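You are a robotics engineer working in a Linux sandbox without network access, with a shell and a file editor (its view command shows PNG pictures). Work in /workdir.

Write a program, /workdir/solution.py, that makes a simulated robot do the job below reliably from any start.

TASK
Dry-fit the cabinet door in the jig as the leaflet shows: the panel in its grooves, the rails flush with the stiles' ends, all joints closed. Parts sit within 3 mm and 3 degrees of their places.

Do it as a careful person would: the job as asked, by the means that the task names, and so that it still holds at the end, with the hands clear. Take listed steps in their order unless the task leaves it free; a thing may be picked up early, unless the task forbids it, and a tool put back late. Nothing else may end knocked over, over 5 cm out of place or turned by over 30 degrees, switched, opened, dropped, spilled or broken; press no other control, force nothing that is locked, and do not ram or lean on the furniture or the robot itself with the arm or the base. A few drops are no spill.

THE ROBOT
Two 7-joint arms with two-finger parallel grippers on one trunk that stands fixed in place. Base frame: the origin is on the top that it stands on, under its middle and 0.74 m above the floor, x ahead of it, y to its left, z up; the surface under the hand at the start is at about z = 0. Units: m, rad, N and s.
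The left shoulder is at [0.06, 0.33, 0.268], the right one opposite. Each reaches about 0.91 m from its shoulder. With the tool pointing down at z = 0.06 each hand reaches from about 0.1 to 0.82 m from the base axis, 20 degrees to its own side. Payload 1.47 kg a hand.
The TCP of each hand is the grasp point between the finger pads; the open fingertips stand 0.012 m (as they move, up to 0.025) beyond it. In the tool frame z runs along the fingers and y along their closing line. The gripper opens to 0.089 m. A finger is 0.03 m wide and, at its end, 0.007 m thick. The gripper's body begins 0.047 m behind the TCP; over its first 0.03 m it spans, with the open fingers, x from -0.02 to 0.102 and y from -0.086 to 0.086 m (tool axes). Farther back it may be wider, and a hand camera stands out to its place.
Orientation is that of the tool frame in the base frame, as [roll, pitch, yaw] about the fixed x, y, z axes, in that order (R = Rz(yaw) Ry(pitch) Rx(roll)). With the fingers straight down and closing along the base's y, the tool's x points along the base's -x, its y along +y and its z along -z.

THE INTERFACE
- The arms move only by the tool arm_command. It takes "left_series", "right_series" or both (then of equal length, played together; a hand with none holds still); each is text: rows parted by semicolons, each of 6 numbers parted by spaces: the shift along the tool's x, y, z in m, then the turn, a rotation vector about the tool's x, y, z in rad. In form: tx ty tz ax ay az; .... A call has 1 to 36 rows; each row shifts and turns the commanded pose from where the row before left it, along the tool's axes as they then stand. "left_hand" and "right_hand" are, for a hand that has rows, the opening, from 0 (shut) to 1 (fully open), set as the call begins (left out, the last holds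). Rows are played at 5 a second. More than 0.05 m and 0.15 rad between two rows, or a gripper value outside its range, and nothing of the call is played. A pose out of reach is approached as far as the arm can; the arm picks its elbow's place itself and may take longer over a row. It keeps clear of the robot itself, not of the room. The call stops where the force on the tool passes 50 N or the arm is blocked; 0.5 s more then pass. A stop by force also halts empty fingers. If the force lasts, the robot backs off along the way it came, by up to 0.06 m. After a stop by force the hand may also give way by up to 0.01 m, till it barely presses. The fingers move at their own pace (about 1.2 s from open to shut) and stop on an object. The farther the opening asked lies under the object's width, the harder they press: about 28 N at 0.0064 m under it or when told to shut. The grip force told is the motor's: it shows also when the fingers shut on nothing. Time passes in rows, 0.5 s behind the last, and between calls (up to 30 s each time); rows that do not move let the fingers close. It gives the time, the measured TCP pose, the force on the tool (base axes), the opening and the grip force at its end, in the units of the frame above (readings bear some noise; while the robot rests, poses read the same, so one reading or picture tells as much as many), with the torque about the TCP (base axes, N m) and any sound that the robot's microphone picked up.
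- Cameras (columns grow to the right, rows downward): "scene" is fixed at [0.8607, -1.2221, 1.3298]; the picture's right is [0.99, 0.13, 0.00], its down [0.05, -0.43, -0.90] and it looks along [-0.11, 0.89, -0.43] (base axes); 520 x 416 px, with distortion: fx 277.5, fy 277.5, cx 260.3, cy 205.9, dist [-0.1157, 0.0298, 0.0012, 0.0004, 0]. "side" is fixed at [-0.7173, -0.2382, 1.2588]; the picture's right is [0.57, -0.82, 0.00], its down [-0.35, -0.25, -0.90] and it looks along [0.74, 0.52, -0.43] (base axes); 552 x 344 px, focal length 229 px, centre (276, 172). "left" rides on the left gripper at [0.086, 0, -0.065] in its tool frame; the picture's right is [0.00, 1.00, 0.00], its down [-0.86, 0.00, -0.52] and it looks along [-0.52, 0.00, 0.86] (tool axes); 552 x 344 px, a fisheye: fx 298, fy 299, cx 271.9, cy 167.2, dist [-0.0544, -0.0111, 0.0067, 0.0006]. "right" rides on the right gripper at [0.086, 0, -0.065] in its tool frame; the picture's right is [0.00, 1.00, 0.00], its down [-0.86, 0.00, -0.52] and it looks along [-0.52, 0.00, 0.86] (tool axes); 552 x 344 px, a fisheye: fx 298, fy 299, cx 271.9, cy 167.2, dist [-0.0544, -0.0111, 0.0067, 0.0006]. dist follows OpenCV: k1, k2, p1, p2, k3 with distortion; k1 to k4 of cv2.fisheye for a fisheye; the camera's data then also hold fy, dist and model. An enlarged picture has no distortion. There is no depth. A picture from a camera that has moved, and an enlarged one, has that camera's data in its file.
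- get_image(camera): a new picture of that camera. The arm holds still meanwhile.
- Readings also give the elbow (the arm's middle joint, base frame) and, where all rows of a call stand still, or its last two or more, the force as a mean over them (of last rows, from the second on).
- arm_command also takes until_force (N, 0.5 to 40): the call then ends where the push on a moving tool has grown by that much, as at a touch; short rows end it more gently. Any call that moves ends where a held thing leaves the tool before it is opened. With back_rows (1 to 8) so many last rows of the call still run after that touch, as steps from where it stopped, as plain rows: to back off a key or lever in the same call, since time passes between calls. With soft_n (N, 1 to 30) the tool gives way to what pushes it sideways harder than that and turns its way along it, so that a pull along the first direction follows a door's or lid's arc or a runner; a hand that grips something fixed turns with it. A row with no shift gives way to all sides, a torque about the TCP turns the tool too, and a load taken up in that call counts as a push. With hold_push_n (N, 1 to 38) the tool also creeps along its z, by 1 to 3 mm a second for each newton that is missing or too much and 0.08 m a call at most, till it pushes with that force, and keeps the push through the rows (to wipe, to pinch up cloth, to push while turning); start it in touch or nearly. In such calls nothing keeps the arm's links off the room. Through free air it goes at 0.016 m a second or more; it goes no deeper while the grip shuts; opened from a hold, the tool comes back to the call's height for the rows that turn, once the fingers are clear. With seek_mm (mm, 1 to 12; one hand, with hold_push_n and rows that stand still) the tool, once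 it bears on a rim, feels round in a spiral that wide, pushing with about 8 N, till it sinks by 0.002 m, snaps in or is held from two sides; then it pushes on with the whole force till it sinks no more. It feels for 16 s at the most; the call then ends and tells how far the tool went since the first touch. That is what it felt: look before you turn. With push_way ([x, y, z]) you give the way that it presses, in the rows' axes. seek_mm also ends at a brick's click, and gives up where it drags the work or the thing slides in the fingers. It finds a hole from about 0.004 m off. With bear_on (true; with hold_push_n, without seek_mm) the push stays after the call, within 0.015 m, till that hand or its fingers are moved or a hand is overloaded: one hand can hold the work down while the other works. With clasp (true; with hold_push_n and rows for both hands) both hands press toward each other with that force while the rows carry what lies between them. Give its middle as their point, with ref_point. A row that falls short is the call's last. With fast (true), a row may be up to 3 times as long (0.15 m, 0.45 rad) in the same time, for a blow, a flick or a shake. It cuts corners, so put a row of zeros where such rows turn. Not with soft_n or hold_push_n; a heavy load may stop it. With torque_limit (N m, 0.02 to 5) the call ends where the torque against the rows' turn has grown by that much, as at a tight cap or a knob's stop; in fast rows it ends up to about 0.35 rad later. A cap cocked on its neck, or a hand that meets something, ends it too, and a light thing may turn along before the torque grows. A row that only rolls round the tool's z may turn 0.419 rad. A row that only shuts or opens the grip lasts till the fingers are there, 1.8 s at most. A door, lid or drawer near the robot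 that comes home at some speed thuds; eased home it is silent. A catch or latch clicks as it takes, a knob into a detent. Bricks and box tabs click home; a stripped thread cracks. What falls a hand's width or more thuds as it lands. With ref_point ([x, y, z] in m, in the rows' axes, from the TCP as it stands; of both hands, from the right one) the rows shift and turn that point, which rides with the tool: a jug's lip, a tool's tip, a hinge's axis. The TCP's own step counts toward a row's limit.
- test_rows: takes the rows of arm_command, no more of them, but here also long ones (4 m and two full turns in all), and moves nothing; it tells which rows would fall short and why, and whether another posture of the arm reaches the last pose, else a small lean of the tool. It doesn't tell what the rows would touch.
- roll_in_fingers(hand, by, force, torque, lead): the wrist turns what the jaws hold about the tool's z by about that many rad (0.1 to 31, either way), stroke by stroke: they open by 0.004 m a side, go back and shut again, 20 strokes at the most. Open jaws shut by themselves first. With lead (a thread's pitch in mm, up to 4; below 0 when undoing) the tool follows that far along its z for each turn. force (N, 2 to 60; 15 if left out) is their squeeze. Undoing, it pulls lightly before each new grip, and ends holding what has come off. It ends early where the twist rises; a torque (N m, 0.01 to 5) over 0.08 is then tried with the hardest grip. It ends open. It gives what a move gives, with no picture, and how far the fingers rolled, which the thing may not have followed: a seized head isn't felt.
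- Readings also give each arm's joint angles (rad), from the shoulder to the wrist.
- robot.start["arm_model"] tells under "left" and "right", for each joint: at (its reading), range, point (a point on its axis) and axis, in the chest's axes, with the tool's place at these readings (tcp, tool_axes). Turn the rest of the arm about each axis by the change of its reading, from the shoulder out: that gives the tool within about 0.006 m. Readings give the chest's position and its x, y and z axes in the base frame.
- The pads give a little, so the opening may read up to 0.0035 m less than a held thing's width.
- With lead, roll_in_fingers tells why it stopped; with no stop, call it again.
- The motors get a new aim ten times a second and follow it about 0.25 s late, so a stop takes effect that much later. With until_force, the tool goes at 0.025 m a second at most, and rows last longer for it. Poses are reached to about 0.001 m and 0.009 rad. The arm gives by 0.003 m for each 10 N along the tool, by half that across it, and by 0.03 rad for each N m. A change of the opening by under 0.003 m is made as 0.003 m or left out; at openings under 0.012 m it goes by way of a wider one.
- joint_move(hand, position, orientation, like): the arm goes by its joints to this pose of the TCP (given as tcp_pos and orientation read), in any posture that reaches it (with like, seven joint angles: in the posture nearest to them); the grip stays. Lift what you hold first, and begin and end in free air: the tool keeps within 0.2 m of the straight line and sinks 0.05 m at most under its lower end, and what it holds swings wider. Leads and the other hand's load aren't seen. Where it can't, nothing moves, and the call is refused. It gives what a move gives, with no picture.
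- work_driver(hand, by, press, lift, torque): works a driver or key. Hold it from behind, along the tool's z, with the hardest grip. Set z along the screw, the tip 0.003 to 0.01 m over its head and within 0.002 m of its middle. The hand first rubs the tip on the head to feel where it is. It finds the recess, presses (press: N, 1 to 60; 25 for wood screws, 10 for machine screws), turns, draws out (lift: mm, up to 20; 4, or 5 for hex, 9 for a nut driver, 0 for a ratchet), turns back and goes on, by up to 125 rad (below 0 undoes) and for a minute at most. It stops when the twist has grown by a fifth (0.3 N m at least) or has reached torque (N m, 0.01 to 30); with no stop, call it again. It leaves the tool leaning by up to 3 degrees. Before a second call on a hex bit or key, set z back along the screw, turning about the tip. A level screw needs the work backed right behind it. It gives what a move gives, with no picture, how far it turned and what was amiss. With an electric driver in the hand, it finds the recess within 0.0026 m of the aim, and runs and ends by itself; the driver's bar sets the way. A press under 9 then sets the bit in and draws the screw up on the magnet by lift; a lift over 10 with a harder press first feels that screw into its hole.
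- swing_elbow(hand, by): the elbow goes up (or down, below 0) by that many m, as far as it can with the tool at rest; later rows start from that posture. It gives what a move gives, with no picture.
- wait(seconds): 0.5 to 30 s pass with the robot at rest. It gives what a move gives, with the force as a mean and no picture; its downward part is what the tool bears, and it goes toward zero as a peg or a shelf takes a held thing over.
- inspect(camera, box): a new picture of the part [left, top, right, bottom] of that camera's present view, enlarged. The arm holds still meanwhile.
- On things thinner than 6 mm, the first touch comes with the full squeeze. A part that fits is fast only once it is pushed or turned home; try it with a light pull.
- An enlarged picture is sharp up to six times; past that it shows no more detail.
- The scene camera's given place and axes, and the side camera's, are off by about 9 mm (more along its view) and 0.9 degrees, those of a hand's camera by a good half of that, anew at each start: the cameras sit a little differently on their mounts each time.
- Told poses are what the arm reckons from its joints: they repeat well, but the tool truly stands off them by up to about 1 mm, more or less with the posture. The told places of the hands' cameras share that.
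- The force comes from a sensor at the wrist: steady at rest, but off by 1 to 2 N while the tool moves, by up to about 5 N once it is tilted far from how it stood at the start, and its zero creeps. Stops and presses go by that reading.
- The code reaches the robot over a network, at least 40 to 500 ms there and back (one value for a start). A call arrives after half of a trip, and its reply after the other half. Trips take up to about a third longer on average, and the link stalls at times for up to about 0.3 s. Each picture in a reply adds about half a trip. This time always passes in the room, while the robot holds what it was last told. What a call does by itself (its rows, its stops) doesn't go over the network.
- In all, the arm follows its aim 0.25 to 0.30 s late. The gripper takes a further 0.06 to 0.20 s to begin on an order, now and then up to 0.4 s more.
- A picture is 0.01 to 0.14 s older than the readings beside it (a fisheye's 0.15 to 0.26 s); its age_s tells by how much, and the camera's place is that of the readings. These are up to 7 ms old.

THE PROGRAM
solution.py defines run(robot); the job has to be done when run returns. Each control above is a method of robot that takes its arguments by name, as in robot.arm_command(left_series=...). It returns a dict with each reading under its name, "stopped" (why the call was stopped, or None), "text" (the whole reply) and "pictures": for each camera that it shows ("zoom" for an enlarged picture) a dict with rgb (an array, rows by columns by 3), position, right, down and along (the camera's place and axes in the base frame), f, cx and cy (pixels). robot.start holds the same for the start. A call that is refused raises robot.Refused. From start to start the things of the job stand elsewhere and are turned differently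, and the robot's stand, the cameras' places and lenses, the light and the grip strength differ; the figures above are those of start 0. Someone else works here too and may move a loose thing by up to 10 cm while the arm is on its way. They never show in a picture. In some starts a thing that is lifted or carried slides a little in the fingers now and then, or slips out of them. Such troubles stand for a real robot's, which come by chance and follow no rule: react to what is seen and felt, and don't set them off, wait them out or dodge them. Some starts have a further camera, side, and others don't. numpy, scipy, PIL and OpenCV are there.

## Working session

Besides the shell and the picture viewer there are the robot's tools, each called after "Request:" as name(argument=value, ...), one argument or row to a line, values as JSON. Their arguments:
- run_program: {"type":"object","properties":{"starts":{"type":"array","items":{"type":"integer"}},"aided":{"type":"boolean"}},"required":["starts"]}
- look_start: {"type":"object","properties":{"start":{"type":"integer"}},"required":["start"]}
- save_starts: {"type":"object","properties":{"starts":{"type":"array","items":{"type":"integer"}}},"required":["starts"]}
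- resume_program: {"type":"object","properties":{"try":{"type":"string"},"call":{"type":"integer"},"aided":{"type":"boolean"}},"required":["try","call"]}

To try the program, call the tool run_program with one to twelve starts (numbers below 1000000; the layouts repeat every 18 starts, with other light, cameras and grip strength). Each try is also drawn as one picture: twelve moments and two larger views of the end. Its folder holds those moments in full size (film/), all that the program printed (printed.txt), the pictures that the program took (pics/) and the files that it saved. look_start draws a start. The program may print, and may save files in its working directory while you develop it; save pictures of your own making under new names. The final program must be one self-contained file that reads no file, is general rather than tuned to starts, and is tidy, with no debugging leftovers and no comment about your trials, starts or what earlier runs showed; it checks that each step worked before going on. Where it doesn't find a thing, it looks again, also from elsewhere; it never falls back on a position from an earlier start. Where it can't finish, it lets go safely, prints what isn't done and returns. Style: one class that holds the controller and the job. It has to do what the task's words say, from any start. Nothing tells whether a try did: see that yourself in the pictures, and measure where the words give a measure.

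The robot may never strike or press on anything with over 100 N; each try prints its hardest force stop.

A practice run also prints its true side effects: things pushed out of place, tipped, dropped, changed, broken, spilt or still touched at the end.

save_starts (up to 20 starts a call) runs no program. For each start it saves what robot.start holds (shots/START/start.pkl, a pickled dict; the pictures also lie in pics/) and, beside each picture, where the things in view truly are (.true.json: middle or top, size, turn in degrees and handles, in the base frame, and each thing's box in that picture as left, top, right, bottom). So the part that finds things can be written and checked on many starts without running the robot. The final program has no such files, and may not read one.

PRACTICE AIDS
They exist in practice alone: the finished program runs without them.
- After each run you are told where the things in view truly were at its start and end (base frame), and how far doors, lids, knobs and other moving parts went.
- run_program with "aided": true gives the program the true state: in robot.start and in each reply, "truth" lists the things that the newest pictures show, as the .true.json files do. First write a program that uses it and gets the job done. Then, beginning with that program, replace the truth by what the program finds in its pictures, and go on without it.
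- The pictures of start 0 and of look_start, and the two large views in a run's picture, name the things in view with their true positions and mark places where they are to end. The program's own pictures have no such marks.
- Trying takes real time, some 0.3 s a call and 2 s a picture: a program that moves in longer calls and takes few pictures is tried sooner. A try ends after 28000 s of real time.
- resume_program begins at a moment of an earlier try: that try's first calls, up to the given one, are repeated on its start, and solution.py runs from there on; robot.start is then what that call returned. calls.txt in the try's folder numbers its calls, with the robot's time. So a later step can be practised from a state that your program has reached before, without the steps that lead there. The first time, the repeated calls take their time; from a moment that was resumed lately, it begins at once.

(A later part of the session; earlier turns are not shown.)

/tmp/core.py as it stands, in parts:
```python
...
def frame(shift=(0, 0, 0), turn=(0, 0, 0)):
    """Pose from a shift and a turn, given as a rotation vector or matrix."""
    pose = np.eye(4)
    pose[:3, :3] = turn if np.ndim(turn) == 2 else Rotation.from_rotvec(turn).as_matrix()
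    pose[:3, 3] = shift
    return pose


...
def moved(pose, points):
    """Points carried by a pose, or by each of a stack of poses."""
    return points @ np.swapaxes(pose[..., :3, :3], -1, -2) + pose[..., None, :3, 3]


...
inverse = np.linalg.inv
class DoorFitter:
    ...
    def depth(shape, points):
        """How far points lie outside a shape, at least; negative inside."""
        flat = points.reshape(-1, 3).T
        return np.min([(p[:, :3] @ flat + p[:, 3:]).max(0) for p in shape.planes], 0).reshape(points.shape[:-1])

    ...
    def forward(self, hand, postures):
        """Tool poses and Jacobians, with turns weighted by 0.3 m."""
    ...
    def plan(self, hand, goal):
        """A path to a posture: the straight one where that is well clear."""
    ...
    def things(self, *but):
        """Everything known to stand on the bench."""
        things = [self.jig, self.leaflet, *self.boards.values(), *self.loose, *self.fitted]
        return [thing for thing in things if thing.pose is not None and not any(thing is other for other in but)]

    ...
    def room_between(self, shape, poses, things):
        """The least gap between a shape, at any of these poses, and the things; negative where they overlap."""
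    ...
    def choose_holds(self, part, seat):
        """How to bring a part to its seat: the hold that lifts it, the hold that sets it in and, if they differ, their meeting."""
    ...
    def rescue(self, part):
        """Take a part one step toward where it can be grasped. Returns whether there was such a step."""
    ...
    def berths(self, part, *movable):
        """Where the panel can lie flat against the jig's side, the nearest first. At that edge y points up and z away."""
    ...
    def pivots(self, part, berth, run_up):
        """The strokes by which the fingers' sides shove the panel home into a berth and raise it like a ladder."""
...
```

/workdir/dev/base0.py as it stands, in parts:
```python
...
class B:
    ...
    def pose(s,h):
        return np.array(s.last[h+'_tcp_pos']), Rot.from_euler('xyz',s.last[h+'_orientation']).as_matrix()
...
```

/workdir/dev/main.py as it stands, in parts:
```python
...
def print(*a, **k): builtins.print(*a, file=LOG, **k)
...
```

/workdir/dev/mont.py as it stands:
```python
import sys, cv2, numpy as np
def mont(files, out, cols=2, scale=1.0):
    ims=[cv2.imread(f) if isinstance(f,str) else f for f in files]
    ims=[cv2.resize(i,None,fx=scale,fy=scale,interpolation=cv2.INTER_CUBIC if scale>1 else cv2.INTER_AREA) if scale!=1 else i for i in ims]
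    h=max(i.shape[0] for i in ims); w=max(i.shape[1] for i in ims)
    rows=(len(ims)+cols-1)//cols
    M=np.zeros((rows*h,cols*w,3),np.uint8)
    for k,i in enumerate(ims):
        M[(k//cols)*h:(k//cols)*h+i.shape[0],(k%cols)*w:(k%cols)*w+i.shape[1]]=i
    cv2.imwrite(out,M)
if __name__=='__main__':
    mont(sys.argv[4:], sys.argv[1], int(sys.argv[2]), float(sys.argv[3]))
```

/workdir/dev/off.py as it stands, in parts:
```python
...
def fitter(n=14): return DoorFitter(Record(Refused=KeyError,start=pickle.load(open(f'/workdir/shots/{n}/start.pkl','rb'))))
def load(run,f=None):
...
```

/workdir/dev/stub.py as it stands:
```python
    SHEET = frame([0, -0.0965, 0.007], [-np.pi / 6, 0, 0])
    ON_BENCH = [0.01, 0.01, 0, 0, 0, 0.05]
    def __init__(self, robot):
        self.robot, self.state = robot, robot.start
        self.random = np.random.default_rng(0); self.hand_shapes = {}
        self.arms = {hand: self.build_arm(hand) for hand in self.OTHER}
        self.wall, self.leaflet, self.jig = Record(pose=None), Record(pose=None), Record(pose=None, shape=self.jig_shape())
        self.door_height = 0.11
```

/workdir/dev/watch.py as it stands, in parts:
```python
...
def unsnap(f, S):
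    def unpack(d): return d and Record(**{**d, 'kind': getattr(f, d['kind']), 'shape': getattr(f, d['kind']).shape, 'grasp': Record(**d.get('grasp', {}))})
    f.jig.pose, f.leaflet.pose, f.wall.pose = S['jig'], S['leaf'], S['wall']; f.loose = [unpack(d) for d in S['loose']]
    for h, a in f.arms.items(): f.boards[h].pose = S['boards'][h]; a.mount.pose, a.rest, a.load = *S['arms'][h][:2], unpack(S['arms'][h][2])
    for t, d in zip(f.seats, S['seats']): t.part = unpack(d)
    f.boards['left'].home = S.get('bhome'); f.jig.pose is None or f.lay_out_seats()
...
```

```bash
cd /workdir && sed 's/<[0-9]*>//g' runs/040_start207/log.txt | grep -vE "check |gauge|^ *sight|lower|^off" | sed -n '/slipped/,$p' | cut -c1-150 | head -70; cat src/45_find.py
```

```text
623 Setback: the panel slipped out of the left hand.
   find panel [0.69, 0.68, 0.68]
   examine panel 0.75 [0.8 0.2 -0.1|5 -1 -8]
706 panel None None
   drag left panel [0.401 0.379 0.024] to [0.31 0.44] 0.0 2 [-0.1 -0.  -1. ] 0.0 6
   touch left [-1.3 0.5 10.0|5 -6 7] [-0.1 -0.1  0.1]
   nudged None [0.3 1.1 0.3|-2 1 -1]
   find panel [0.77, 0.77, 0.77]
   examine panel 0.82 [-0.2 0.2 0.0|-14 -2 -5]
810 panel None None
   drag left panel [0.371 0.384 0.015] to [0.31 0.34] 0.0 2 [-0.1  0.  -1. ] 0.0 6
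   touch left [1.2 0.7 10.2|-4 -1 -2] [0.  0.1 0.1]
   nudged None [0.2 0.5 0.2|6 -1 5]
   find panel [0.78, 0.78, 0.77]
   examine panel 0.82 [-0.6 3.7 0.7|14 -12 20]
1016 panel None None
   drag left panel [0.355 0.36  0.006] to [0.31 0.34] -0.0 2 [-0.2 -0.3 -0.9] 0.08 9
   touch left [-0.7 2.3 -3.7|1 4 -1] [0.  0.  0.6]
   dragged None [0.6, 1.2, 3.1] [0.07, 0.11, -0.04] [1.3 0.7 -0.4|-4 3 0]
   find panel [0.76, 0.76, 0.76]
   examine panel 0.73 [-0.2 1.8 -1.6|16 -1 -5]
1159 panel None None
   drag left panel [0.327 0.347 0.007] to [0.31 0.46] -0.0 2 [-0.2 -0.4 -0.9] 0.08 12
   touch left [-0.7 2.0 -0.7|-4 3 2] [-0.1 -0.4  0.7]
   dragged None [-0.4, -1.5, 3.6] [0.0, 0.19, 0.06] [0.9 0.9 3.8|7 -0 -4]
   find panel [0.81, 0.8, 0.78]
   examine panel 0.73 [-1.2 3.6 1.1|24 -4 8]
1272 panel None None
   drag left panel [0.316 0.422 0.003] to [0.31 0.48] -0.0 2 [ 0.1 -0.4 -0.9] 0.069 6
   touch left [-0.3 -0.2 0.5|-0 5 -0] [ 0.3 -0.3  0.6]
   dragged None [1.0, -2.3, 7.6] [-0.02, 0.14, 0.0] [-0.4 0.6 0.5|0 -5 -0]
   find panel [0.8, 0.8, 0.8]
   examine panel 0.73 [-0.1 -3.1 -1.5|20 0 -4]
1414 panel None None
   drag left panel [0.311 0.473 0.003] to [0.31 0.52] 0.0 2 [-0.1 -0.  -1. ] 0.08 7
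   touch left [0.0 0.3 -0.5|-1 -1 4] [-0.3 -0.9  1.5]
   dragged None [-1.3, -1.6, 9.5] [-0.1, -0.15, 0.03] [1.0 -0.7 0.4|-4 2 -5]
!! call limit
cpu 292 calls 1500 pics 124

    # ------------------------------------------------------------------ finding the parts

    def things(self, *but):
        """Everything known to stand on the bench."""
        things = [self.jig, self.leaflet, *self.boards.values(), *self.loose, *self.fitted]
        return [thing for thing in things if thing.pose is not None and not any(thing is other for other in but)]

    def sight_lines(self, view):
        """The straight edges of a picture: their ends in pixels, and the rays through these."""
        grey = np.uint8(np.clip(150 + 130 * (view.tone[..., 1] - np.median(view.tone[..., 1])), 0, 255))
        ends = cv2.createLineSegmentDetector(quant=1.0).detect(grey)[0].reshape(-1, 2, 2)
        camera, ends = self.camera(view), ends[np.argsort(-length(ends[:, 1] - ends[:, 0]))]
        rays = np.dstack([(ends - view.centre) / view.focal, np.ones((len(ends), 2))]) @ camera[:3, :3].T
        off_leaflet = ~self.hidden(self.leaflet, camera[:3, 3], camera[:3, 3] + rays.mean(1))
        return ends[off_leaflet][:260], rays[off_leaflet][:260]

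    def edges_in_space(self, views):
        """Straight edges over the bench that two pictures agree on, best first: [edge, end, 3]."""
        found = []
        for (a, (_, rays)), (b, (ends, far)) in itertools.permutations([(v, self.sight_lines(v)) for v in views], 2):
            eye, planes = self.camera(a)[:3, 3], unit(np.cross(far[:, 0], far[:, 1]))
            ranges = planes @ (self.camera(b)[:3, 3] - eye) / (rays @ planes.T + 1e-12)
            heights = eye[2] + ranges * rays[..., 2:]
            crossing = np.abs(unit(np.cross(rays[:, 0], rays[:, 1])) @ planes.T) < 0.985
            i, j = np.nonzero(crossing & np.all((heights > -0.003) & (heights < 0.17), 1))
            edges, span = eye + ranges[i, :, j, None] * rays[i], ends[j, 1:] - ends[j, :1]
            low, high = np.sort(np.sum((self.pixels(b, edges) - ends[j, :1]) * span, 2) / length(span) ** 2).T
            shared = (np.minimum(high, 1) - np.maximum(low, 0)) / (np.maximum(high, 1) - np.minimum(low, 0))
            found.append(np.c_[edges.reshape(-1, 6), shared][shared > 0.4])
        found = np.vstack(found)
        edges = found[:, :6].reshape(-1, 2, 3)
        points, ways = np.linspace(edges[:, 0], edges[:, 1], 7)[1:-1], unit(edges[:, 1] - edges[:, 0])
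        scores = found[:, 6] + sum(np.minimum(2 * self.on_edges(view, points, ways, 2), 1).mean(0) ** 2 for view in views)
        return edges[np.argsort(-scores)[:3000]]

    @staticmethod
    def corners(edges):
        """Where two edges meet at a right angle: the corner, its three directions and how far both edges reach."""
        middles, ways, spans = edges.mean(1), unit(edges[:, 1] - edges[:, 0]), length(edges[:, 1] - edges[:, 0])
        i, j = np.nonzero((np.abs(ways @ ways.T) < 0.12) & (spans[:, None] > spans) & (cdist(middles, middles) < 0.2))
        apart = middles[j] - middles[i]
        first, second = -np.sum(apart * ways[i], 1), np.sum(apart * ways[j], 1)
        u, v = ways[i] * np.sign(first)[:, None], ways[j] * np.sign(second)[:, None]
        w = unit(np.cross(u, v))
        middle, half = np.abs(np.c_[first, second]), np.c_[spans[i], spans[j]] / 2
        meet = (np.abs(np.sum(apart * w, 1)) < 0.003) & np.all((middle - half > -0.004) & (middle - half < 0.03), 1)
        return (middles[i] - middle[:, :1] * u)[meet], np.stack([u, np.cross(w, u), w], 2)[meet], (middle + half)[meet]

    @staticmethod
    def level_corners(edges):
        """The same for both ends of each level edge, taken for the top edge of a part that stands or lies."""
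        edges = edges[np.abs(unit(edges[:, 1] - edges[:, 0])[:, 2]) < 0.2]
        edges = np.r_[edges, edges[:, ::-1]]
        spans, u = length(edges[:, 1] - edges[:, 0]), unit(edges[:, 1] - edges[:, 0])
        w = unit(np.cross(u, [0, 0, -1]))
        return edges[:, 0], np.stack([u, np.cross(w, u), w], 2), np.c_[spans, spans * np.nan]

    def guesses(self, kind, edges, views):
        """Poses that put a part's corner on one of the edges' corners, the likeliest distinct ones."""
        origins, ways, spans = map(np.concatenate, zip(self.corners(edges), self.level_corners(edges)))
        poses = []
        for order, side in itertools.product(itertools.permutations(range(3)), (1, -1)):
            size = kind.size[list(order)]
            fits = ~np.any((spans > size[:2] + 0.005) | (spans < 0.3 * size[:2]), 1)
            some = np.tile(np.eye(4), (fits.sum(), 1, 1))
            some[:, :3, order] = ways[fits]
            some[:, :3, 1] *= np.linalg.det(some)[:, None]
            some[:, :3, 3] = origins[fits] + ways[fits] @ (size * [1, 1, side] / 2)
            poses.append(some)
        poses = np.concatenate(poses)
        poses = poses[poses[:, 2, 3] - np.abs(poses[:, 2, :3]) @ kind.size / 2 > -0.006]
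        cells = np.c_[poses[:, :3, 3] / 0.003, np.abs(poses[:, :3, :3]).reshape(-1, 9) / 0.08].round()
        poses = poses[np.unique(cells, axis=0, return_index=True)[1]]
        signs = np.array([np.roll([along, a, b], axis) for axis in range(3) for a in (1, -1) for b in (1, -1)
                          for along in ((-0.75, -0.25, 0.25, 0.75) if axis != 1 else (0,))])
        points, faces = moved(poses, signs * kind.size / 2), np.trunc(signs)
        along = (faces == 0) @ poses[:, :3, :3].transpose(0, 2, 1)
        scores = 0
        for view in views:
            eyes = moved(inverse(poses), self.camera(view)[None, :3, 3])
            seen = np.any(eyes * faces > kind.size / 2, 2)
            scores = scores + (seen * self.on_edges(view, points, along, 2)).sum(1) / seen.sum(1)
        chosen = []
        while len(chosen) < 8 and scores.max(initial=0) > 0:
            chosen.append(poses[scores.argmax()])
            scores[np.abs(moved(inverse(chosen[-1]), points) / (kind.size / 2 + 0.005)).max((1, 2)) < 1] = 0
        return chosen

    def redness(self, part, views, others):
        """The share of a part's visible bulk that is redder than the bench, as the door's wood is."""
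        points, votes = moved(part.pose, part.shape.filling), [np.zeros(1)]
        for view in views:
            column, row = np.rint(self.pixels(view, points[self.visible(view, points, others)])).astype(int).T
            red = cv2.blur(view.tone[..., 0] - view.tone[..., 1], (5, 5))
            votes.append(np.clip((red[row, column] - np.median(red[::8, ::8])) / 0.04, 0, 1))
        return np.concatenate(votes).mean()

    def settle(self, part, views, reaches, jolts):
        """Fit a loose part, then jolt the fit off edges that only look right. The views give a little, as the arm does."""
        def fit(start):
            part.pose = start
            self.adjust([part], views, [(part, self.LOOSE)] + [(view, self.IN_VIEW / 4) for view in views], reaches, others)
            found = Record(pose=part.pose, evidence=self.evidence(part, views, others), support=self.support(part, views, others))
            for view in views:
                view.pose = np.eye(4)
            return found

        others, confused = self.things(part), part.kind.confused
        fits, radii = [fit(start) for start in part.pose @ confused[:2]], length(part.kind.size * (1 - np.eye(3))) / 2
        for k, (shift, swing) in enumerate(self.random.normal(0, 0.003, (jolts, 2, 3))):
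            best = max(fits, key=lambda found: found.evidence if k % 5 else found.support)
            fits.append(fit(best.pose @ confused[k % len(confused)] @ frame(shift, swing / radii)))
        best = max(fits, key=lambda found: found.evidence)
        part.pose = best.pose
        part.quality = best.support * (0.4 + 0.6 * self.redness(part, views, others))

    def room_between(self, shape, poses, things):
        """The least gap between a shape, at any of these poses, and the things; negative where they overlap."""
        least, poses = 0.05, np.reshape(poses, (-1, 4, 4))
        for thing in things:
            into = inverse(thing.pose) @ poses
            for solid, points in ((thing.shape, moved(into, shape.points)), (shape, moved(inverse(into), thing.shape.points))):
                near = np.all((points > solid.low - 0.02) & (points < solid.high + 0.02), -1)
                least = self.depth(solid, points[near]).min(initial=least)
        return least

    def find_parts(self, views, wanted):
        """Add to the loose parts those of the wanted kinds that the pictures show."""
        edges = self.edges_in_space(views)
        for kind in wanted:
            for thing in self.things():
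                edges = edges[self.depth(thing.shape, moved(inverse(thing.pose), edges)).max(1) > 0.0025]
            guesses = self.guesses(kind, edges[:900], views) + [seat.pose for seat in self.seats if seat.kind is kind]
            parts = [Record(kind=kind, shape=kind.shape, pose=pose) for pose in guesses
                     if self.room_between(kind.shape, pose, self.things()) > -0.005]
            for part in parts:
                self.settle(part, views, (5, 4, 3, 3, 2, 2), 0)
            print('   find', kind.name, sorted([round(float(p.quality), 2) for p in parts])[::-1][:3])  #D
            parts = [part for part in parts if part.quality > 0.54]
            self.loose += sorted(parts, key=lambda part: -part.quality)[:1]

    def find_board(self, hand, views):
        board, side = self.boards[hand], np.arange(0.1, 0.58, 0.007) * (1 if hand == 'left' else -1)
        if board.pose is not None:
            self.adjust([board], views, [(board, self.ON_BENCH)], (8, 6, 4, 3, 2, 2), self.things(board))
        if board.pose is None or self.support(board, views, self.things(board)) < 0.4:
            board.pose, places = None, self.places(np.arange(0.38, 0.62, 0.007), side, np.arange(0, np.pi, 0.06))
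            if self.search(board, views, places, self.ON_BENCH, self.things()) < 0.3:
                board.pose = None

    def survey(self, middle, with_board):
        """Look over a piece of the bench from four sides; forget what is no longer there and note what is."""
        hand, side = ('left', 1) if middle[1] > 0.1 else ('right', -1)
        self.park(self.OTHER[hand])
        views = self.views_of(hand, [*middle, 0.03], half_angle=0.55, offsets=[
            (0.03, 0.21 * side, 0.4), (0.22, 0, 0.4), (0.01, -0.22 * side, 0.4), (-0.13, -0.04 * side, 0.44)])
        self.loose = [part for part in self.loose if length(part.pose[:2, 3] - middle) > 0.2]
        if with_board:
            self.find_board(hand, views)
        wanted = [self.stile, self.stile, self.panel, self.rail, self.rail]
        for part in self.loose + self.fitted:
            del wanted[[kind is part.kind for kind in wanted].index(True)]
        self.find_parts(views, wanted)

    def find_missing_parts(self):
        """Look for parts that are not accounted for: where one was last seen, then all over the bench."""
        places = [(0.49, 0.37), (0.5, -0.25), (0.5, 0.05), (0.36, 0.3), (0.36, -0.3), (0.56, 0.46), (0.56, -0.4), (0.36, 0)]
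        bench = self.wall.pose[:2, 3] - [0, 0.52]
        if self.last_seen is not None:
            places.insert(0, np.clip(self.last_seen - bench, (0.36, -0.4), (0.56, 0.46)))
            places.sort(key=lambda place: length(bench + place - self.last_seen))
        for place in places:
            if len(self.loose + self.fitted) < len(self.seats):
                self.survey(bench + place, with_board=abs(place[1]) > 0.2)

    def examine(self, part):
        """Take a close look at a loose part from three sides, above all for where its groove is."""
        hand, middle = 'left' if part.pose[1, 3] > 0.05 else 'right', part.pose[:3, 3]
        self.park(self.OTHER[hand])
        views = self.views_of(hand, middle, [(0, -0.19, 0.29), (0.17, 0, 0.3), (0, 0.19, 0.29)],
                              half_angle=0.18 + length(part.kind.size))
        before = part.pose  #D
        self.settle(part, views, (12, 8, 6, 4, 3, 2, 2), 60)
        print('   examine', part.kind.name, round(part.quality, 2), mm(inverse(before) @ part.pose))  #D
        if part.quality < 0.45:
            self.forget(part)
            raise RuntimeError(f'the {part.kind.name} is no longer where it was')

    def forget(self, part):
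        self.loose, self.last_seen = [other for other in self.loose if other is not part], part.pose[:2, 3]
```

```bash
cd /workdir && cat src/50_grasp.py; cat dev/mkresume.py dev/off.py dev/py
```

```text
    # ------------------------------------------------------------------ choosing grasps

    def grasps(self, kind):
        """The ways to pinch a part, in its own frame: one list for each turn of the hand."""
        half, families = kind.size / 2, []
        pad = np.array(list(itertools.product(np.linspace(-0.013, 0.013, 7), [0], np.linspace(-0.033, -0.001, 17))))
        marks = [np.linspace(-h, h, 2 * round(h / np.clip(h / 4, 0.003, 0.02)) + 1) for h in half]
        for axis, angle, roll in itertools.product(np.flatnonzero(half < 0.04), np.arange(24) * np.pi / 12, (1, -1)):
            closing, width = np.eye(3)[axis], kind.size[axis]
            along = frame(turn=angle * closing)[:3, (axis + 1) % 3]
            turn, family = np.c_[np.cross(roll * closing, along), roll * closing, along], []
            for tip in itertools.product(*[[0] if k == axis else marks[k] for k in range(3)]):
                pose, touch = frame(tip - along * self.fingertip(width), turn), moved(frame(tip, turn), pad)
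                touch = touch[np.all(np.abs(touch) < half, 1)]
                x, _, z = moved(inverse(pose), kind.shape.points[::3]).T
                if len(touch) > 0.16 * len(pad) and not np.any((z < -0.033) & (x > -0.04) & (x < 0.115)):
                    family.append(Record(pose=pose, width=width, by_faces=axis == 1, touch=touch.mean(0),
                                         cost=2 * len(pad) / len(touch) + along @ tip))
            families += [family] if family else []
        return families

    def crowding(self, grasp, pose, things):
        """How closely the hand passes the things on its way to a grasp, at the opening that suits best."""
        way = np.array([pose @ grasp.pose @ frame([0, 0, -back]) for back in (0, 0.02, 0.045)])
        shut = [self.room_between(self.hand_shape(grasp.width), way[0], [thing]) for thing in things]
        best = np.inf, grasp.width
        for opening in np.minimum(grasp.width + np.array([0.026, 0.016, 0.008]), 0.089) if min(shut) > 0.001 else ():
            rooms = np.minimum(shut, [self.room_between(self.hand_shape(opening), way, [thing]) for thing in things])
            rooms = np.r_[rooms, (opening - grasp.width) / 2]
            cost = np.sum(np.maximum(0.008 - rooms, 0) ** 2) / 0.002 ** 2
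            if rooms.min() > 0.001 and cost < best[0]:
                best = cost, opening
        return best

    def holds(self, part, poses, things, by_faces):
        """The ways in which a hand can come down to the part at each of these poses, the easiest first."""
        holds = []
        for family in part.kind.grasps:
            leans = np.array([np.arccos(np.clip(-(pose @ family[0].pose)[2, 2], -1, 1)) for pose in poses])
            if leans.max() > 0.9 or (by_faces and not family[0].by_faces):
                continue
            costs = [grasp.cost + (length(poses[-1][:2, :3] @ grasp.touch) / 0.025) ** 2 for grasp in family]
            least, best = np.inf, None
            for k in np.argsort(costs):
                if costs[k] < least:
                    crowding, openings = zip(*(self.crowding(family[k], pose, things) for pose in poses))
                    if costs[k] + sum(crowding) < least:
                        least, best = costs[k] + sum(crowding), dict(grasp=family[k], openings=openings)
            for hand in self.arms if best else ():
                postures, efforts = zip(*(self.posture_for(hand, *self.way_down(part, pose, best['grasp']),
                                                           other=self.arms[self.OTHER[hand]].rest) for pose in poses))
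                if sum(efforts) < np.inf:
                    holds.append(Record(hand=hand, postures=postures, **best,
                                        cost=least + 6 * leans @ leans + 0.5 * sum(efforts) + length(postures[0] - postures[-1])))
        return sorted(holds, key=lambda hold: hold.cost)

    def way_down(self, part, pose, grasp):
        """Two tool poses: with the part lifted clear of all the work, and with the part at this pose."""
        lowest = moved(pose, part.shape.corners)[:, 2].min()
        near_door = length(pose[:2, 3] - self.jig.pose[:2, 3]) < 0.25
        height = max((self.door_height if near_door else 0.11) + 0.035 - lowest, 0.03)
        return [frame([0, 0, height]) @ pose @ grasp.pose, pose @ grasp.pose]

    def meeting(self, part, giver, taker):
        """The postures in which one hand offers a part and the other is about to take it: low, and not over the door."""
        grasps = {hold.hand: hold.grasp.pose for hold in (giver, taker)}
        facing = Rotation.align_vectors([0, 1, 0], grasps['right'][:3, 2] - grasps['left'][:3, 2])[0].as_matrix()
        places = np.array([[0.49, self.jig.pose[1, 3] + y, z] for y in (0, 0.12, -0.12, 0.22, -0.22) for z in (0.2, 0.25, 0.3)])
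        risks = 60 * places[:, 2] - 40 * np.minimum(self.distance(self.work_space()[1], places * [1, 1, 0]), 0.12)
        least, best, rest = np.inf, None, self.arms[taker.hand].rest
        self.arms[giver.hand].load = Record(shape=part.shape, in_hand=inverse(giver.grasp.pose))
        for k, yaw, roll in itertools.product(np.argsort(risks), (0, 0.5, -0.5), np.arange(12) * np.pi / 6):
            pose = frame(places[k], [0, 0, yaw]) @ frame(turn=[0, roll, 0]) @ frame(turn=facing)
            offer, tool = pose @ giver.grasp.pose, pose @ taker.grasp.pose
            if max(offer[2, 2], tool[2, 2]) > 0.2 or risks[k] + 4 > least:
                continue
            posture, cost = self.posture_for(giver.hand, offer, other=rest)
            cost += risks[k] + (0 if posture is None else length(posture - giver.postures[0]))
            if cost < least and self.room_between(self.hand_shape(0.05), tool, self.things()) > 0.03:
                retreat = self.predict(giver.hand, posture, self.line([offer, offer @ frame([0, 0, -0.11])]))
                if retreat is None or retreat[-1, 3] < self.LOW[3] or self.gaps(giver.hand, retreat, other=rest).min() < 0.012:
                    continue
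                before, effort = self.posture_for(taker.hand, tool @ frame([0, 0, -0.12]), tool, other=posture)
                cost += effort + (0 if before is None else length(before - taker.postures[-1]))
                if cost < least:
                    least, best = cost, (posture, before)
        self.arms[giver.hand].load = None
        return best

    def choose_holds(self, part, seat):
        """How to bring a part to its seat: the hold that lifts it, the hold that sets it in and, if they differ, their meeting."""
        def ranked(*first):
            holds = [Record(goal=seat.pose @ turn, **vars(hold)) for turn in part.kind.alike
                     for hold in self.holds(part, [*first, seat.pose @ turn], things, True)]
            return sorted(holds, key=lambda hold: hold.cost)

        things = [self.bench, *self.things(part)]
        plans = [(hold.cost, hold, hold) for hold in ranked(part.pose)[:1]]
        takers = ranked() if not plans or plans[0][0] > 30 else []
        for hand in self.arms:
            for taker in [hold for hold in takers if hold.hand == hand][:4]:
                in_the_way = Record(shape=self.hand_shape(taker.openings[0]), pose=part.pose @ taker.grasp.pose)
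                givers = [hold for hold in self.holds(part, [part.pose], [in_the_way, *things], False) if hold.hand != hand]
                plans += [(giver.cost + taker.cost + 15, giver, taker) for giver in givers[:2]]
        for _, giver, taker in sorted(plans, key=lambda plan: plan[0]):
            meeting = None if giver is taker else self.meeting(part, giver, taker)
            if giver is taker or meeting:
                return giver, taker, meeting
        return None, None, None
# usage: mkresume.py RUN picidx [python statements run before assemble]
import sys,pickle,os,base64
run,k=sys.argv[1],int(sys.argv[2]); P=pickle.load(open(f'/workdir/runs/{run}/pics.pkl','rb')); c=P[k]
main=open('/workdir/dev/main.py').read()
extra=sys.argv[3] if len(sys.argv)>3 else 'pass'
main=main.replace("    try: f.run()",f"    def ready():\n        unsnap(f, pickle.loads({pickle.dumps(c['snap'])!r}))\n        {extra}\n    f.get_ready = ready; globals()['MAX_CALLS'] = {os.environ.get('CALLS',300)}\n    try: f.run()")
open('/workdir/dev/resume.py','w').write(main); os.system('/workdir/dev/build resume'); print('call',c['call']-1,c['stack'])
import sys,types,glob,pickle,time,os; sys.path.insert(0,'/workdir/dev')
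import numpy as np, cv2
from mont import mont
np.set_printoptions(precision=4,suppress=True,linewidth=200)
files=sorted(glob.glob('/workdir/src/*.py')); src=''.join(open(f).read() for f in files)
if '__init__' not in src: src+=open('/workdir/dev/stub.py').read()
open(f'/tmp/core{os.getpid()}','w').write(src); os.replace(f'/tmp/core{os.getpid()}','/tmp/core.py'); sys.path.insert(0,'/tmp'); from core import *
def fitter(n=14): return DoorFitter(Record(Refused=KeyError,start=pickle.load(open(f'/workdir/shots/{n}/start.pkl','rb'))))
def load(run,f=None):
    f=f or fitter(); V=[]
    for c in pickle.load(open(f'/workdir/runs/{run}/pics.pkl','rb')):
        if c is None: V.append(None); continue
        if 'state' in c: f.state=c['state']
        else:
            f.state=dict(f.state)
            for h,q in c['q'].items():
                T=f.forward(h,q)[0][0]; f.state.update({h+'_joint angles':q,h+'_tcp_pos':T[:3,3],h+'_orientation':Rotation.from_matrix(T[:3,:3]).as_euler('xyz')})
        v=f.make_view(c['hand'],c); v.rgb=c['rgb']; v.c=c; V.append(v)
    return f,V
def draw(f,v,things,scale=1.5):
    im=cv2.resize(v.rgb[:,:,::-1],None,fx=scale,fy=scale,interpolation=cv2.INTER_CUBIC)
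    for t in things:
        X=moved(t.pose,t.shape.points)
        for p in (f.pixels(v,X[f.visible(v,X,things)])+.5)*scale-.5: cv2.circle(im,(int(p[0]*16),int(p[1]*16)),14,(255,0,0),-1,cv2.LINE_AA,4)
    return im
def calib(f,V,hand='right'):
    f.jig.pose=f.find_steel_plate(V); f.adjust([f.jig],V,[(f.jig,f.ON_BENCH),(f.arms[hand].mount,[.006,.006,.012,.012,.012,.012])],(20,16,16,12,12,8,8,6,4,3,2,2))
def ray(f,v,u,w):
    C=f.camera(v); return C[:3,3],unit(C[:3,:3]@np.r_[(np.array([u,w])-v.centre)/v.focal,1])
def tri(R):
    A=sum(np.eye(3)-np.outer(d,d) for o,d in R); return np.linalg.solve(A,sum((np.eye(3)-np.outer(d,d))@o for o,d in R))
def rect(f,v,o,a,b,m,n):
    g=np.array(o)+np.arange(m)[None,:,None]*np.array(a)+np.arange(n)[:,None,None]*np.array(b)
    return cv2.remap(v.rgb[:,:,::-1],f.pixels(v,g).astype(np.float32),None,cv2.INTER_CUBIC)
NAMES='column loose door mast head rod stud lamp far far2 back leaflet peer'.split()
def worst(f,h,q,**k):
    g=f.gaps(h,q,**k)[0]; n=len(NAMES); return [(int(i//n),NAMES[i%n],round(float(g[i]),3)) for i in np.argsort(g)[:2]]
def tag(V,*t): return [v for v in V if v.c['tag'] in t]
RUNS={n:f'018_start{n}' for n in (0,12)}|{n:f'019_start{n}' for n in (1,2,3,5,7,9,11,13)}|{n:f'020_start{n}' for n in (4,6,8,10,15,16,17,41)}
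def ready(n):
    f,V=load(RUNS[n],fitter(n)); f.views_of=lambda h,*a,**k:tag(V,'jig' if h=='right' else 'jigleft'); f.find_jig(); f.bv=f.bench_views; f.calibrate('left',f.jig.pose); f.lay_out_seats(); return f,V
def truth(n,name=''):
    import json
    T={}
    for p in glob.glob(f'/workdir/shots/{n}/pics/*.true.json'):
        for t in json.load(open(p))['things']: T[t['name']+str(t['centre'])]=t
    return [t for t in T.values() if name in t['name']]
exec(open('/workdir/dev/watch.py').read())
def replay(run,k):
    P=pickle.load(open(f'/workdir/runs/{run}/pics.pkl','rb')); f=fitter(); f.state=P[k]['state']; unsnap(f,P[k]['snap']); return f,P
def view(f,c):
    s=f.state; f.state=c['state']; v=f.make_view(c['hand'],c); v.rgb=c['rgb']; v.c=c; f.state=s; return v
#!/bin/sh
OMP_NUM_THREADS=1 OPENBLAS_NUM_THREADS=1 PYTHONPATH=/workdir/dev:$PYTHONPATH exec python3 "$@"
```

```bash
cd /workdir && cat > dev/t_sim.py <<'E'
from off import *
import core, io, contextlib; core.mm=mm; core.show=show
from t_drop import plan
from scipy.optimize import linprog
from multiprocessing import Pool
def scene(run):
    E=pickle.load(open(f'/workdir/runs/{run}/end.pkl','rb')); f=fitter(); f.state=dict(E['state']); S=E['snap']
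    S['seats']=S['seats'][:3]+[None,None]; S['loose']=[]; S['bhome']=None; unsnap(f,S); f.boards['right'].pose=None
    for h,a in f.arms.items():
        a.load=None; T=f.forward(h,a.rest)[0][0]
        f.state.update({h+'_joint angles':a.rest,h+'_tcp_pos':T[:3,3],h+'_orientation':Rotation.from_matrix(T[:3,:3]).as_euler('xyz')})
    return f
def lay(f,p,x,y,yaw):
    "quasi-static rest on the things"
    base=frame([x,y,0],[0,0,yaw]); tilt=np.zeros(2)
    for it in range(3):
        R=frame(turn=Rotation.align_vectors([-tilt[0],-tilt[1],1],[0,0,1])[0].as_matrix())
        uv=moved(R,np.array(list(itertools.product(np.linspace(-.0717,.0717,49),np.linspace(-.0467,.0467,33),[0]))))*[1,1,0]
        X=moved(base,uv); h=np.zeros(len(X))
        for z in (.008,.009,.02,.021,.023,.05,.077,.11,.153):
            for t in f.things(p):
                if t is not f.leaflet: h[f.depth(t.shape,moved(inverse(t.pose),X+[0,0,z-.0005]))<0]=z
        r=linprog([1,0,0],A_ub=-np.c_[np.ones(len(X)),uv[:,:2]],b_ub=-h,bounds=[(None,None)]*3); tilt=r.x[1:]
    R=frame([0,0,r.x[0]],Rotation.align_vectors([-tilt[0],-tilt[1],1],[0,0,1])[0].as_matrix())
    p.pose=base@R@frame([0,0,.003],[np.pi/2,0,0])
def yaw_of(T): return np.arctan2(T[1,0],T[0,0])
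def sim(run,x,y,yaw,steps=9,name=None):
    f=scene(run); p=Record(kind=f.panel,shape=f.panel.shape); f.loose=[p]; lay(f,p,x,y,yaw); p0=p.pose; been=[]
    f.touch_down=lambda part,s: setattr(f,'last',(part,s)); f.play=f.feel=lambda *a,**k:None; f.forget=f.clear_hands=f.survey=lambda *a,**k:None; f.state['stopped']=None
    def su(part):
        f.up=bool([b for b in f.berths(part) if b.away<.005/b.span and f.pivots(part,b,b.away+.01)]); return f.up
    f.stand_up=su; f.up=False; o=io.StringIO(); res='LONG'; t=time.time()
    with contextlib.redirect_stdout(o):
        for i in range(steps):
            if abs(p.pose[2,1])<.85 and f.choose_holds(p,f.seats[3])[0]: res='GRASP'; break
            if not f.rescue(p): res='STUCK'; break
            if f.up: res='UP'; break
            T=f.last[1].goal if f.last[0] is p else p.pose; lay(f,p,*T[:2,3],yaw_of(T)); been.append(p.pose)
    if name: p.pose=p0; plan(f,p,been,name)
    return res,i,round(time.time()-t),p0,[l.strip() for l in o.getvalue().split('\n') if 'drag ' in l]
def one(a):
    r=sim(*a); return f'{a[0][-3:]} ({a[1]:.3f},{a[2]:.3f},{a[3]:.2f}) z{r[3][2,3]*1000:.0f} t{np.degrees(np.arccos(min(1,abs(r[3][2,1])))):.0f} {r[0]}{r[1]} {r[2]}s'
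def cases(n,seed=0):
    rng=np.random.default_rng(seed); out=[]
    for run in sorted(glob.glob('/workdir/runs/040_*')):
        f=scene(os.path.basename(run)); p=Record(kind=f.panel,shape=f.panel.shape); k=0
        if f.boards['left'].pose is None: continue
        while k<n:
            x,y,yaw=rng.normal(.46,.07),rng.uniform(.12,.5),rng.uniform(0,np.pi); lay(f,p,x,y,yaw)
            if p.pose[2,3]<.04 and f.room_between(p.shape,p.pose,[f.leaflet])>0 and x<.66: out.append((os.path.basename(run),round(x,3),round(y,3),round(yaw,2))); k+=1
    return out
if __name__=='__main__':
    with Pool(2) as pool:
        for r in pool.imap(one,cases(int(sys.argv[1]),int(sys.argv[2]))): print(r,flush=True)
E
cat > /tmp/a.py <<'E'
from t_sim import *
for i,a in enumerate([('040_start207',.401,.379,1.4),('040_start207',.316,.422,1.4),('040_start202',.329,.294,.5),('040_start203',.45,.2,.5)]):
    r=sim(*a,name=f'/tmp/p{i}.png'); print(a,r[:3]); print('\n'.join(r[4]))
os.system('python3 dev/mont.py /tmp/m.png 2 0.7 /tmp/p[0-3].png')
E
time dev/py /tmp/a.py
```

```text
Traceback (most recent call last):
  File "/tmp/a.py", line 3, in <module>
    r=sim(*a,name=f'/tmp/p{i}.png'); print(a,r[:3]); print('\n'.join(r[4]))
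  File "/workdir/dev/t_sim.py", line 28, in sim
    f=scene(run); p=Record(kind=f.panel,shape=f.panel.shape); f.loose=[p]; lay(f,p,x,y,yaw); p0=p.pose; been=[]
                                                                           ~~~^^^^^^^^^^^^^
  File "/workdir/dev/t_sim.py", line 21, in lay
    for t in f.things(p):
             ~~~~~~~~^^^
  File "/tmp/core.py", line 867, in things
    return [thing for thing in things if thing.pose is not None and not any(thing is other for other in but)]
                                         ^^^^^^^^^^
AttributeError: 'types.SimpleNamespace' object has no attribute 'pose'

real	0m2.226s
user	0m1.432s
sys	0m0.125s
```

View /tmp/m.png

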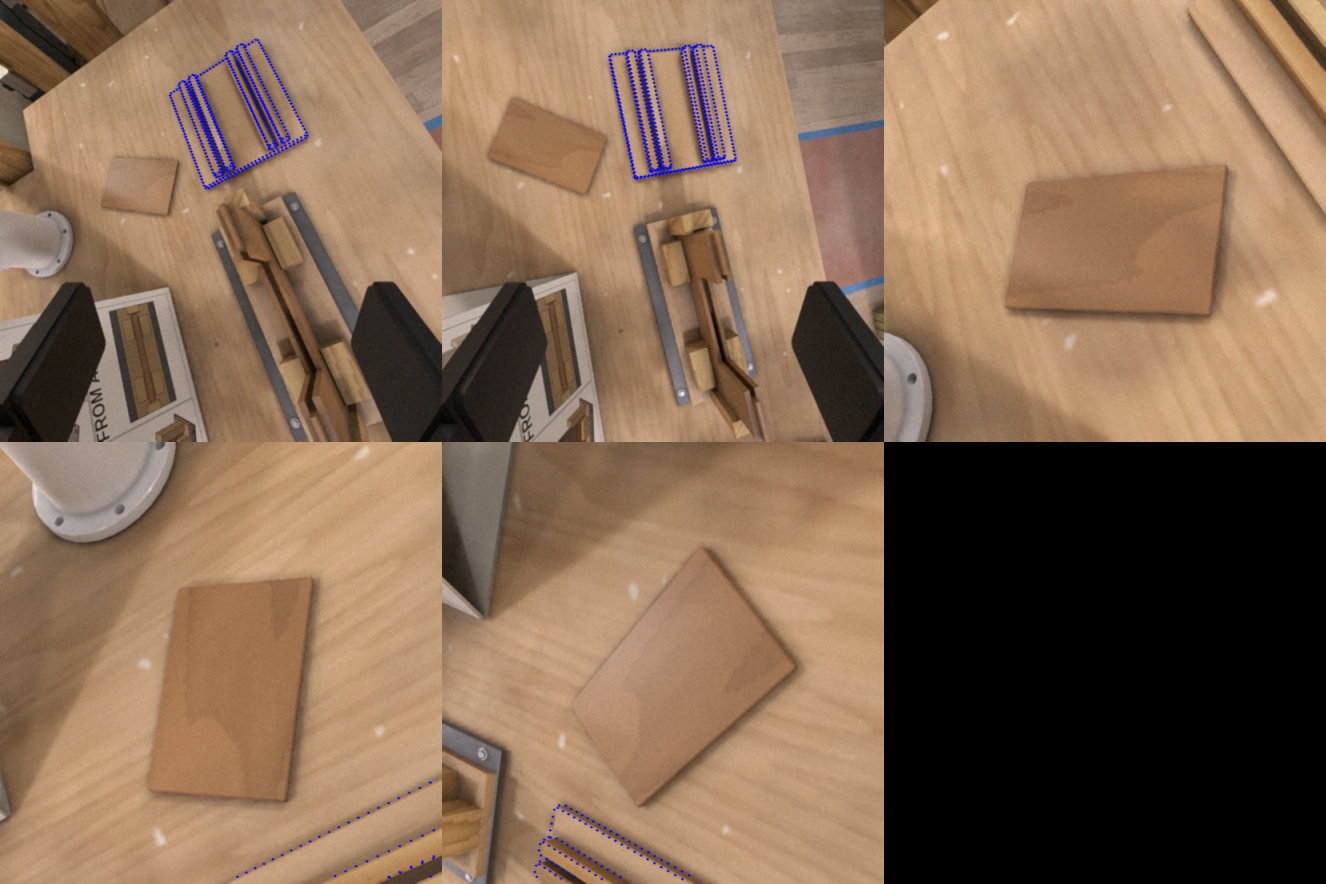

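```bash
cd /workdir && sed -i 's/p=Record(kind=f.panel,shape=f.panel.shape); f.loose/p=Record(kind=f.panel,shape=f.panel.shape,pose=None); f.loose/' dev/t_sim.py && rm /tmp/m.png; time dev/py /tmp/a.py
```

```text
('040_start207', 0.401, 0.379, 1.4) ('UP', 5, 28)
drag left panel [0.4   0.379 0.025] to [0.31 0.36] -0.0 2 [-0.1 -0.  -1. ] 0.0 7
drag right panel [0.31  0.36  0.003] to [0.31 0.32] -0.0 2 [-0.3  0.4 -0.9] 0.08 8
drag left board [ 0.463  0.356 -0.   ] to [0.463 0.531] 0.0 2 [-0.4  0.  -0.9] 0.075 5
drag right panel [0.31  0.32  0.003] to [0.472 0.307] -0.79 8 [ 0.1  0.4 -0.9] 0.069 16
drag left panel [0.472 0.307 0.003] to [0.515 0.243] -0.77 9 [-0.1  0.  -1. ] 0.08 4
('040_start207', 0.316, 0.422, 1.4) ('UP', 5, 30)
drag left panel [0.316 0.422 0.003] to [0.31 0.38] -0.0 2 [-0.1 -0.4 -0.9] 0.069 6
drag left panel [0.31  0.38  0.003] to [0.31 0.34] -0.0 2 [-0.1 -0.4 -0.9] 0.069 7
drag left board [ 0.463  0.356 -0.   ] to [0.463 0.556] 0.0 2 [-0.4  0.  -0.9] 0.075 7
drag left panel [0.31  0.34  0.003] to [0.432 0.34 ] -0.39 4 [-0.4 -0.3 -0.9] 0.08 14
drag left panel [0.432 0.34  0.003] to [0.515 0.243] -1.15 11 [-0.2 -0.4 -0.9] 0.069 7
('040_start202', 0.329, 0.294, 0.5) ('UP', 3, 12)
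drag left board [ 0.485  0.389 -0.   ] to [0.485 0.539] 0.0 2 [-0.1 -0.  -1. ] 0.075 3
drag right panel [0.329 0.294 0.003] to [0.45  0.294] 0.13 11 [ 0.1  0.4 -0.9] 0.08 13
drag left panel [0.45  0.294 0.003] to [0.63  0.096] 0.92 15 [-0.4 -0.3 -0.9] 0.069 14
('040_start203', 0.45, 0.2, 0.5) ('UP', 2, 12)
drag left board [ 0.463  0.36  -0.   ] to [0.438 0.385] 0.0 2 [-0.   0.1 -1. ] 0.025 4
drag right panel [0.45  0.2   0.003] to [0.417 0.141] -0.06 5 [ 0.   0.1 -1. ] 0.08 1
real	1m26.319s
user	1m23.946s
sys	0m2.108s
```

View /tmp/m.png

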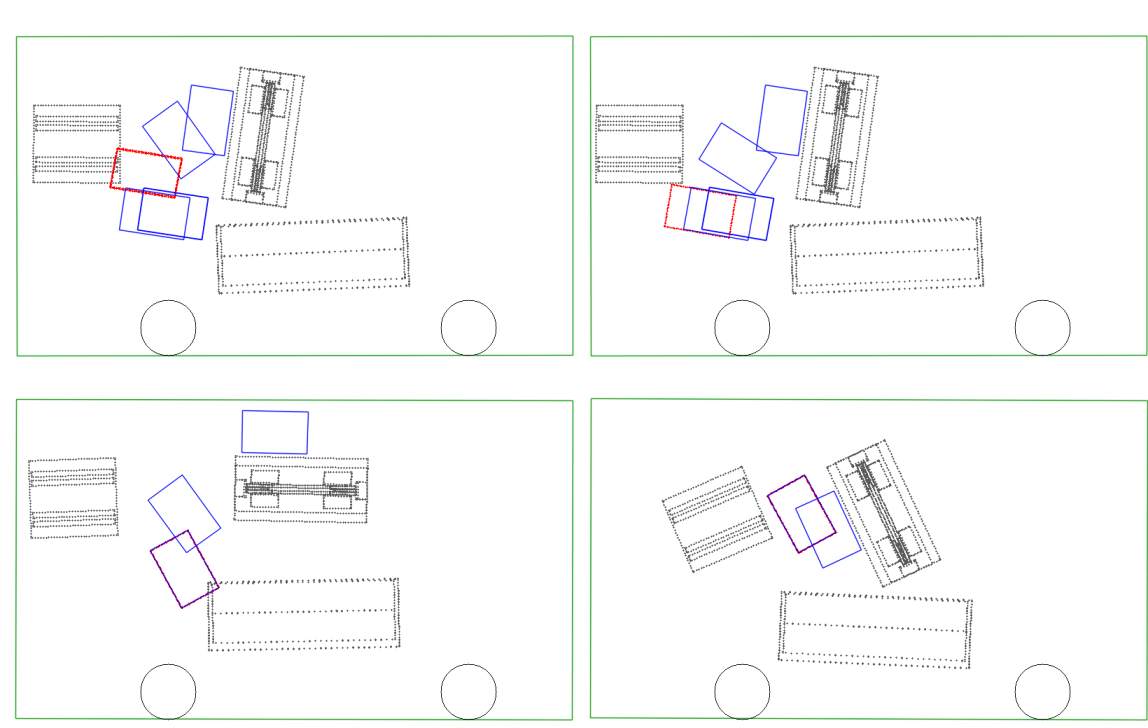

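```bash
cd /workdir && sed 's/<[0-9]*>//g' runs/040_start203/log.txt | grep -vE "check |gauge|^ *sight|lower|^off|find|None None" | sed -n '/slipped/,$p' | cut -c1-140 | head -64; echo; for s in 204 206 208 209 212; do sed 's/<[0-9]*>//g' runs/040_start$s/log.txt | grep -E "stand up|^ *end " | cut -c1-90; done
```

```text
576 Setback: the panel slipped out of the left hand.
   examine panel 0.62 [-0.8 1.3 -0.7|-19 -2 1]
   drag right panel [0.345 0.193 0.003] to [0.388 0.155] 0.06 6 [-0.   0.1 -1. ] 0.069 1
   touch right [-0.1 0.9 0.4|-0 0 -3] [0.  0.1 0.2]
   dragged None [-0.5, 3.1, 7.9] [-0.09, -0.09, -0.02] [2.5 2.9 1.2|-9 8 6]
   examine panel 0.67 [0.1 2.0 0.0|-10 2 21]
   stand up right [0.3912 0.1478 0.003 ] 0.144 0.01 [-0.4236  0.9059 -0.    ] [ 0.4232 -0.9051 -0.04  ] 10
   touch right [-0.4 0.1 0.4|-2 -2 1] [ 0.  -0.5  0.5]
   shoves [1.     0.02   0.0003 0.0004]
   home [-0.4 -0.1 0.1|-2 -5 -2]
   arc -0.0 [ 0.4  0.5 -0. ] [ -0.1   0.  144. ] 
   arc 2.5 [0.3 0.3 2.5] [  0.6   0.2 143.8] 
   arc 2.7 [0.3 0.  2.7] [  0.5   4.5 143.6] 
   arc 3.9 [-1.2  0.2  3.9] [  0.8  14.5 143.3] 
   arc 4.7 [-0.3  0.8  4.6] [  0.9  32.9 140.7] 
   arc 4.7 [0.  1.6 4.4] [  1.1  49.8 136.5] 
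   arc 5.9 [0.3 2.4 5.4] [  0.8  66.5 129.6] 
   arc 6.0 [0.7 3.4 4.9] [  0.7  81.8 121.3] 
   arc 5.0 [-0.3  3.2  3.8] [  0.4  95.9 110.5] 
   arc 5.1 [0.3 4.  3.1] [  0.5 108.8  98. ] 
   arc 5.6 [0.3 4.8 2.9] [  0.3 119.7  83.9] 
   arc 4.5 [1.3 4.  2. ] [  0.  128.6  68.8] 
   arc 4.8 [1.1 4.6 1.5] [ -0.  135.6  52.2] 
   arc 4.1 [0.6 4.  0.9] [ -0.2 140.5  34.9] 
   arc 4.5 [1.4 4.5 0.2] [ -0.4 142.9  17.4] 
   end [0.6 0.3 2.9] [3.9 -0.0 -16.7|1 1 2] 
   examine panel 0.8 [-1.1 0.7 0.1|-1 -3 -10]
   drag right panel [0.434 0.059 0.05 ] to [0.37 0.16] 0.0 2 [ 0.1  0.1 -1. ] 0.0 2
   touch right [-1.0 -0.1 9.4|0 1 0] [0.1 0.  0.2]
   nudged None [0.3 0.6 -0.1|-2 -0 0]
   examine panel 0.81 [-0.7 1.9 0.0|8 2 36]
   drag right panel [0.429 0.067 0.047] to [0.37 0.16] -0.0 2 [-0.1  0.  -1. ] 0.0 2
   touch right [-0.4 -0.3 10.3|6 0 2] [-0.2  0.3 -0.1]
   nudged None [0.1 -0.7 0.7|-2 -0 1]
   examine panel 0.84 [1.6 -1.0 -0.7|3 -2 1]
   drag right panel [0.424 0.076 0.044] to [0.37 0.16] -0.0 2 [ 0.3 -0.4 -0.9] 0.08 4
   touch right [0.8 -0.0 0.3|-1 2 6] [ 0.2 -0.3  0.5]
   dragged None [-0.2, 1.5, 1.2] [-0.12, -0.03, -0.01] [4.8 -7.2 13.9|2 -4 -6]
   examine panel 0.82 [1.3 1.4 0.3|9 -0 1]
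   drag right panel [0.425 0.076 0.043] to [0.37 0.16] 0.0 2 [ 0.3 -0.4 -0.9] 0.08 4
   touch right [2.1 -0.6 0.3|-2 5 -3] [-0.1  0.5  0.9]
   dragged None [-0.5, 1.3, 1.7] [-0.06, -0.05, 0.02] [6.1 -6.6 13.4|-3 -7 3]
!! 1342 arm_command the right upper arm leant on something, up to 6 N [0.642, 1.152, 1.34, 1.028, -1.382, 2.065, 0.309]
   examine panel 0.83 [-0.5 -0.6 0.2|4 -2 8]
   drag right panel [0.424 0.077 0.043] to [0.37 0.16] 0.0 2 [ 0.3 -0.4 -0.9] 0.08 4
   touch right [0.4 0.3 0.1|-5 4 -3] [0.1 0.2 0.9]
   dragged None [-0.3, 1.0, 1.7] [-0.03, -0.01, 0.03] [4.7 -5.0 11.7|3 -6 2]
!! call limit
cpu 372 calls 1500 pics 149

   stand up left [0.5498 0.1045 0.003 ] 0.094 0.041 [0.6086 0.7935 0.    ] [-0.6081 -0.792
   end [ 0.  -0.1 -0.4] [-8.1 0.1 0.6|-2 -2 -0] 
   stand up left [0.5947 0.0786 0.003 ] 0.094 0.038 [0.8067 0.591  0.    ] [0.8061 0.5905 
   end [ 0.  -0.5  0.3] [7.1 0.1 1.2|0 -0 -0] 
   stand up left [0.5592 0.127  0.003 ] 0.094 0.024 [0.8067 0.591  0.    ] [0.8061 0.5905 
   end [-0.4  0.   0.3] [7.2 1.0 1.6|1 -0 -0] 
   stand up right [ 0.4453 -0.019   0.003 ] 0.094 0.016 [-0.9066 -0.422  -0.    ] [ 0.9059
   end [-0.8 -0.5  0. ] [-62.6 0.1 15.5|-0 -0 -0] 
   stand up right [ 0.4453 -0.019   0.003 ] 0.094 0.009 [-0.9066 -0.422  -0.    ] [ 0.9059
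   end [ 0.2  0.2 -0.3] [-8.0 -0.5 1.3|-0 -1 -0] 
   stand up right [0.4431 0.0133 0.003 ] 0.094 0.026 [-0.8893 -0.4573  0.    ] [ 0.8886  0
   end [-0.2  0.3 -0.2] [-7.4 0.3 0.4|-1 -0 -0] 
```

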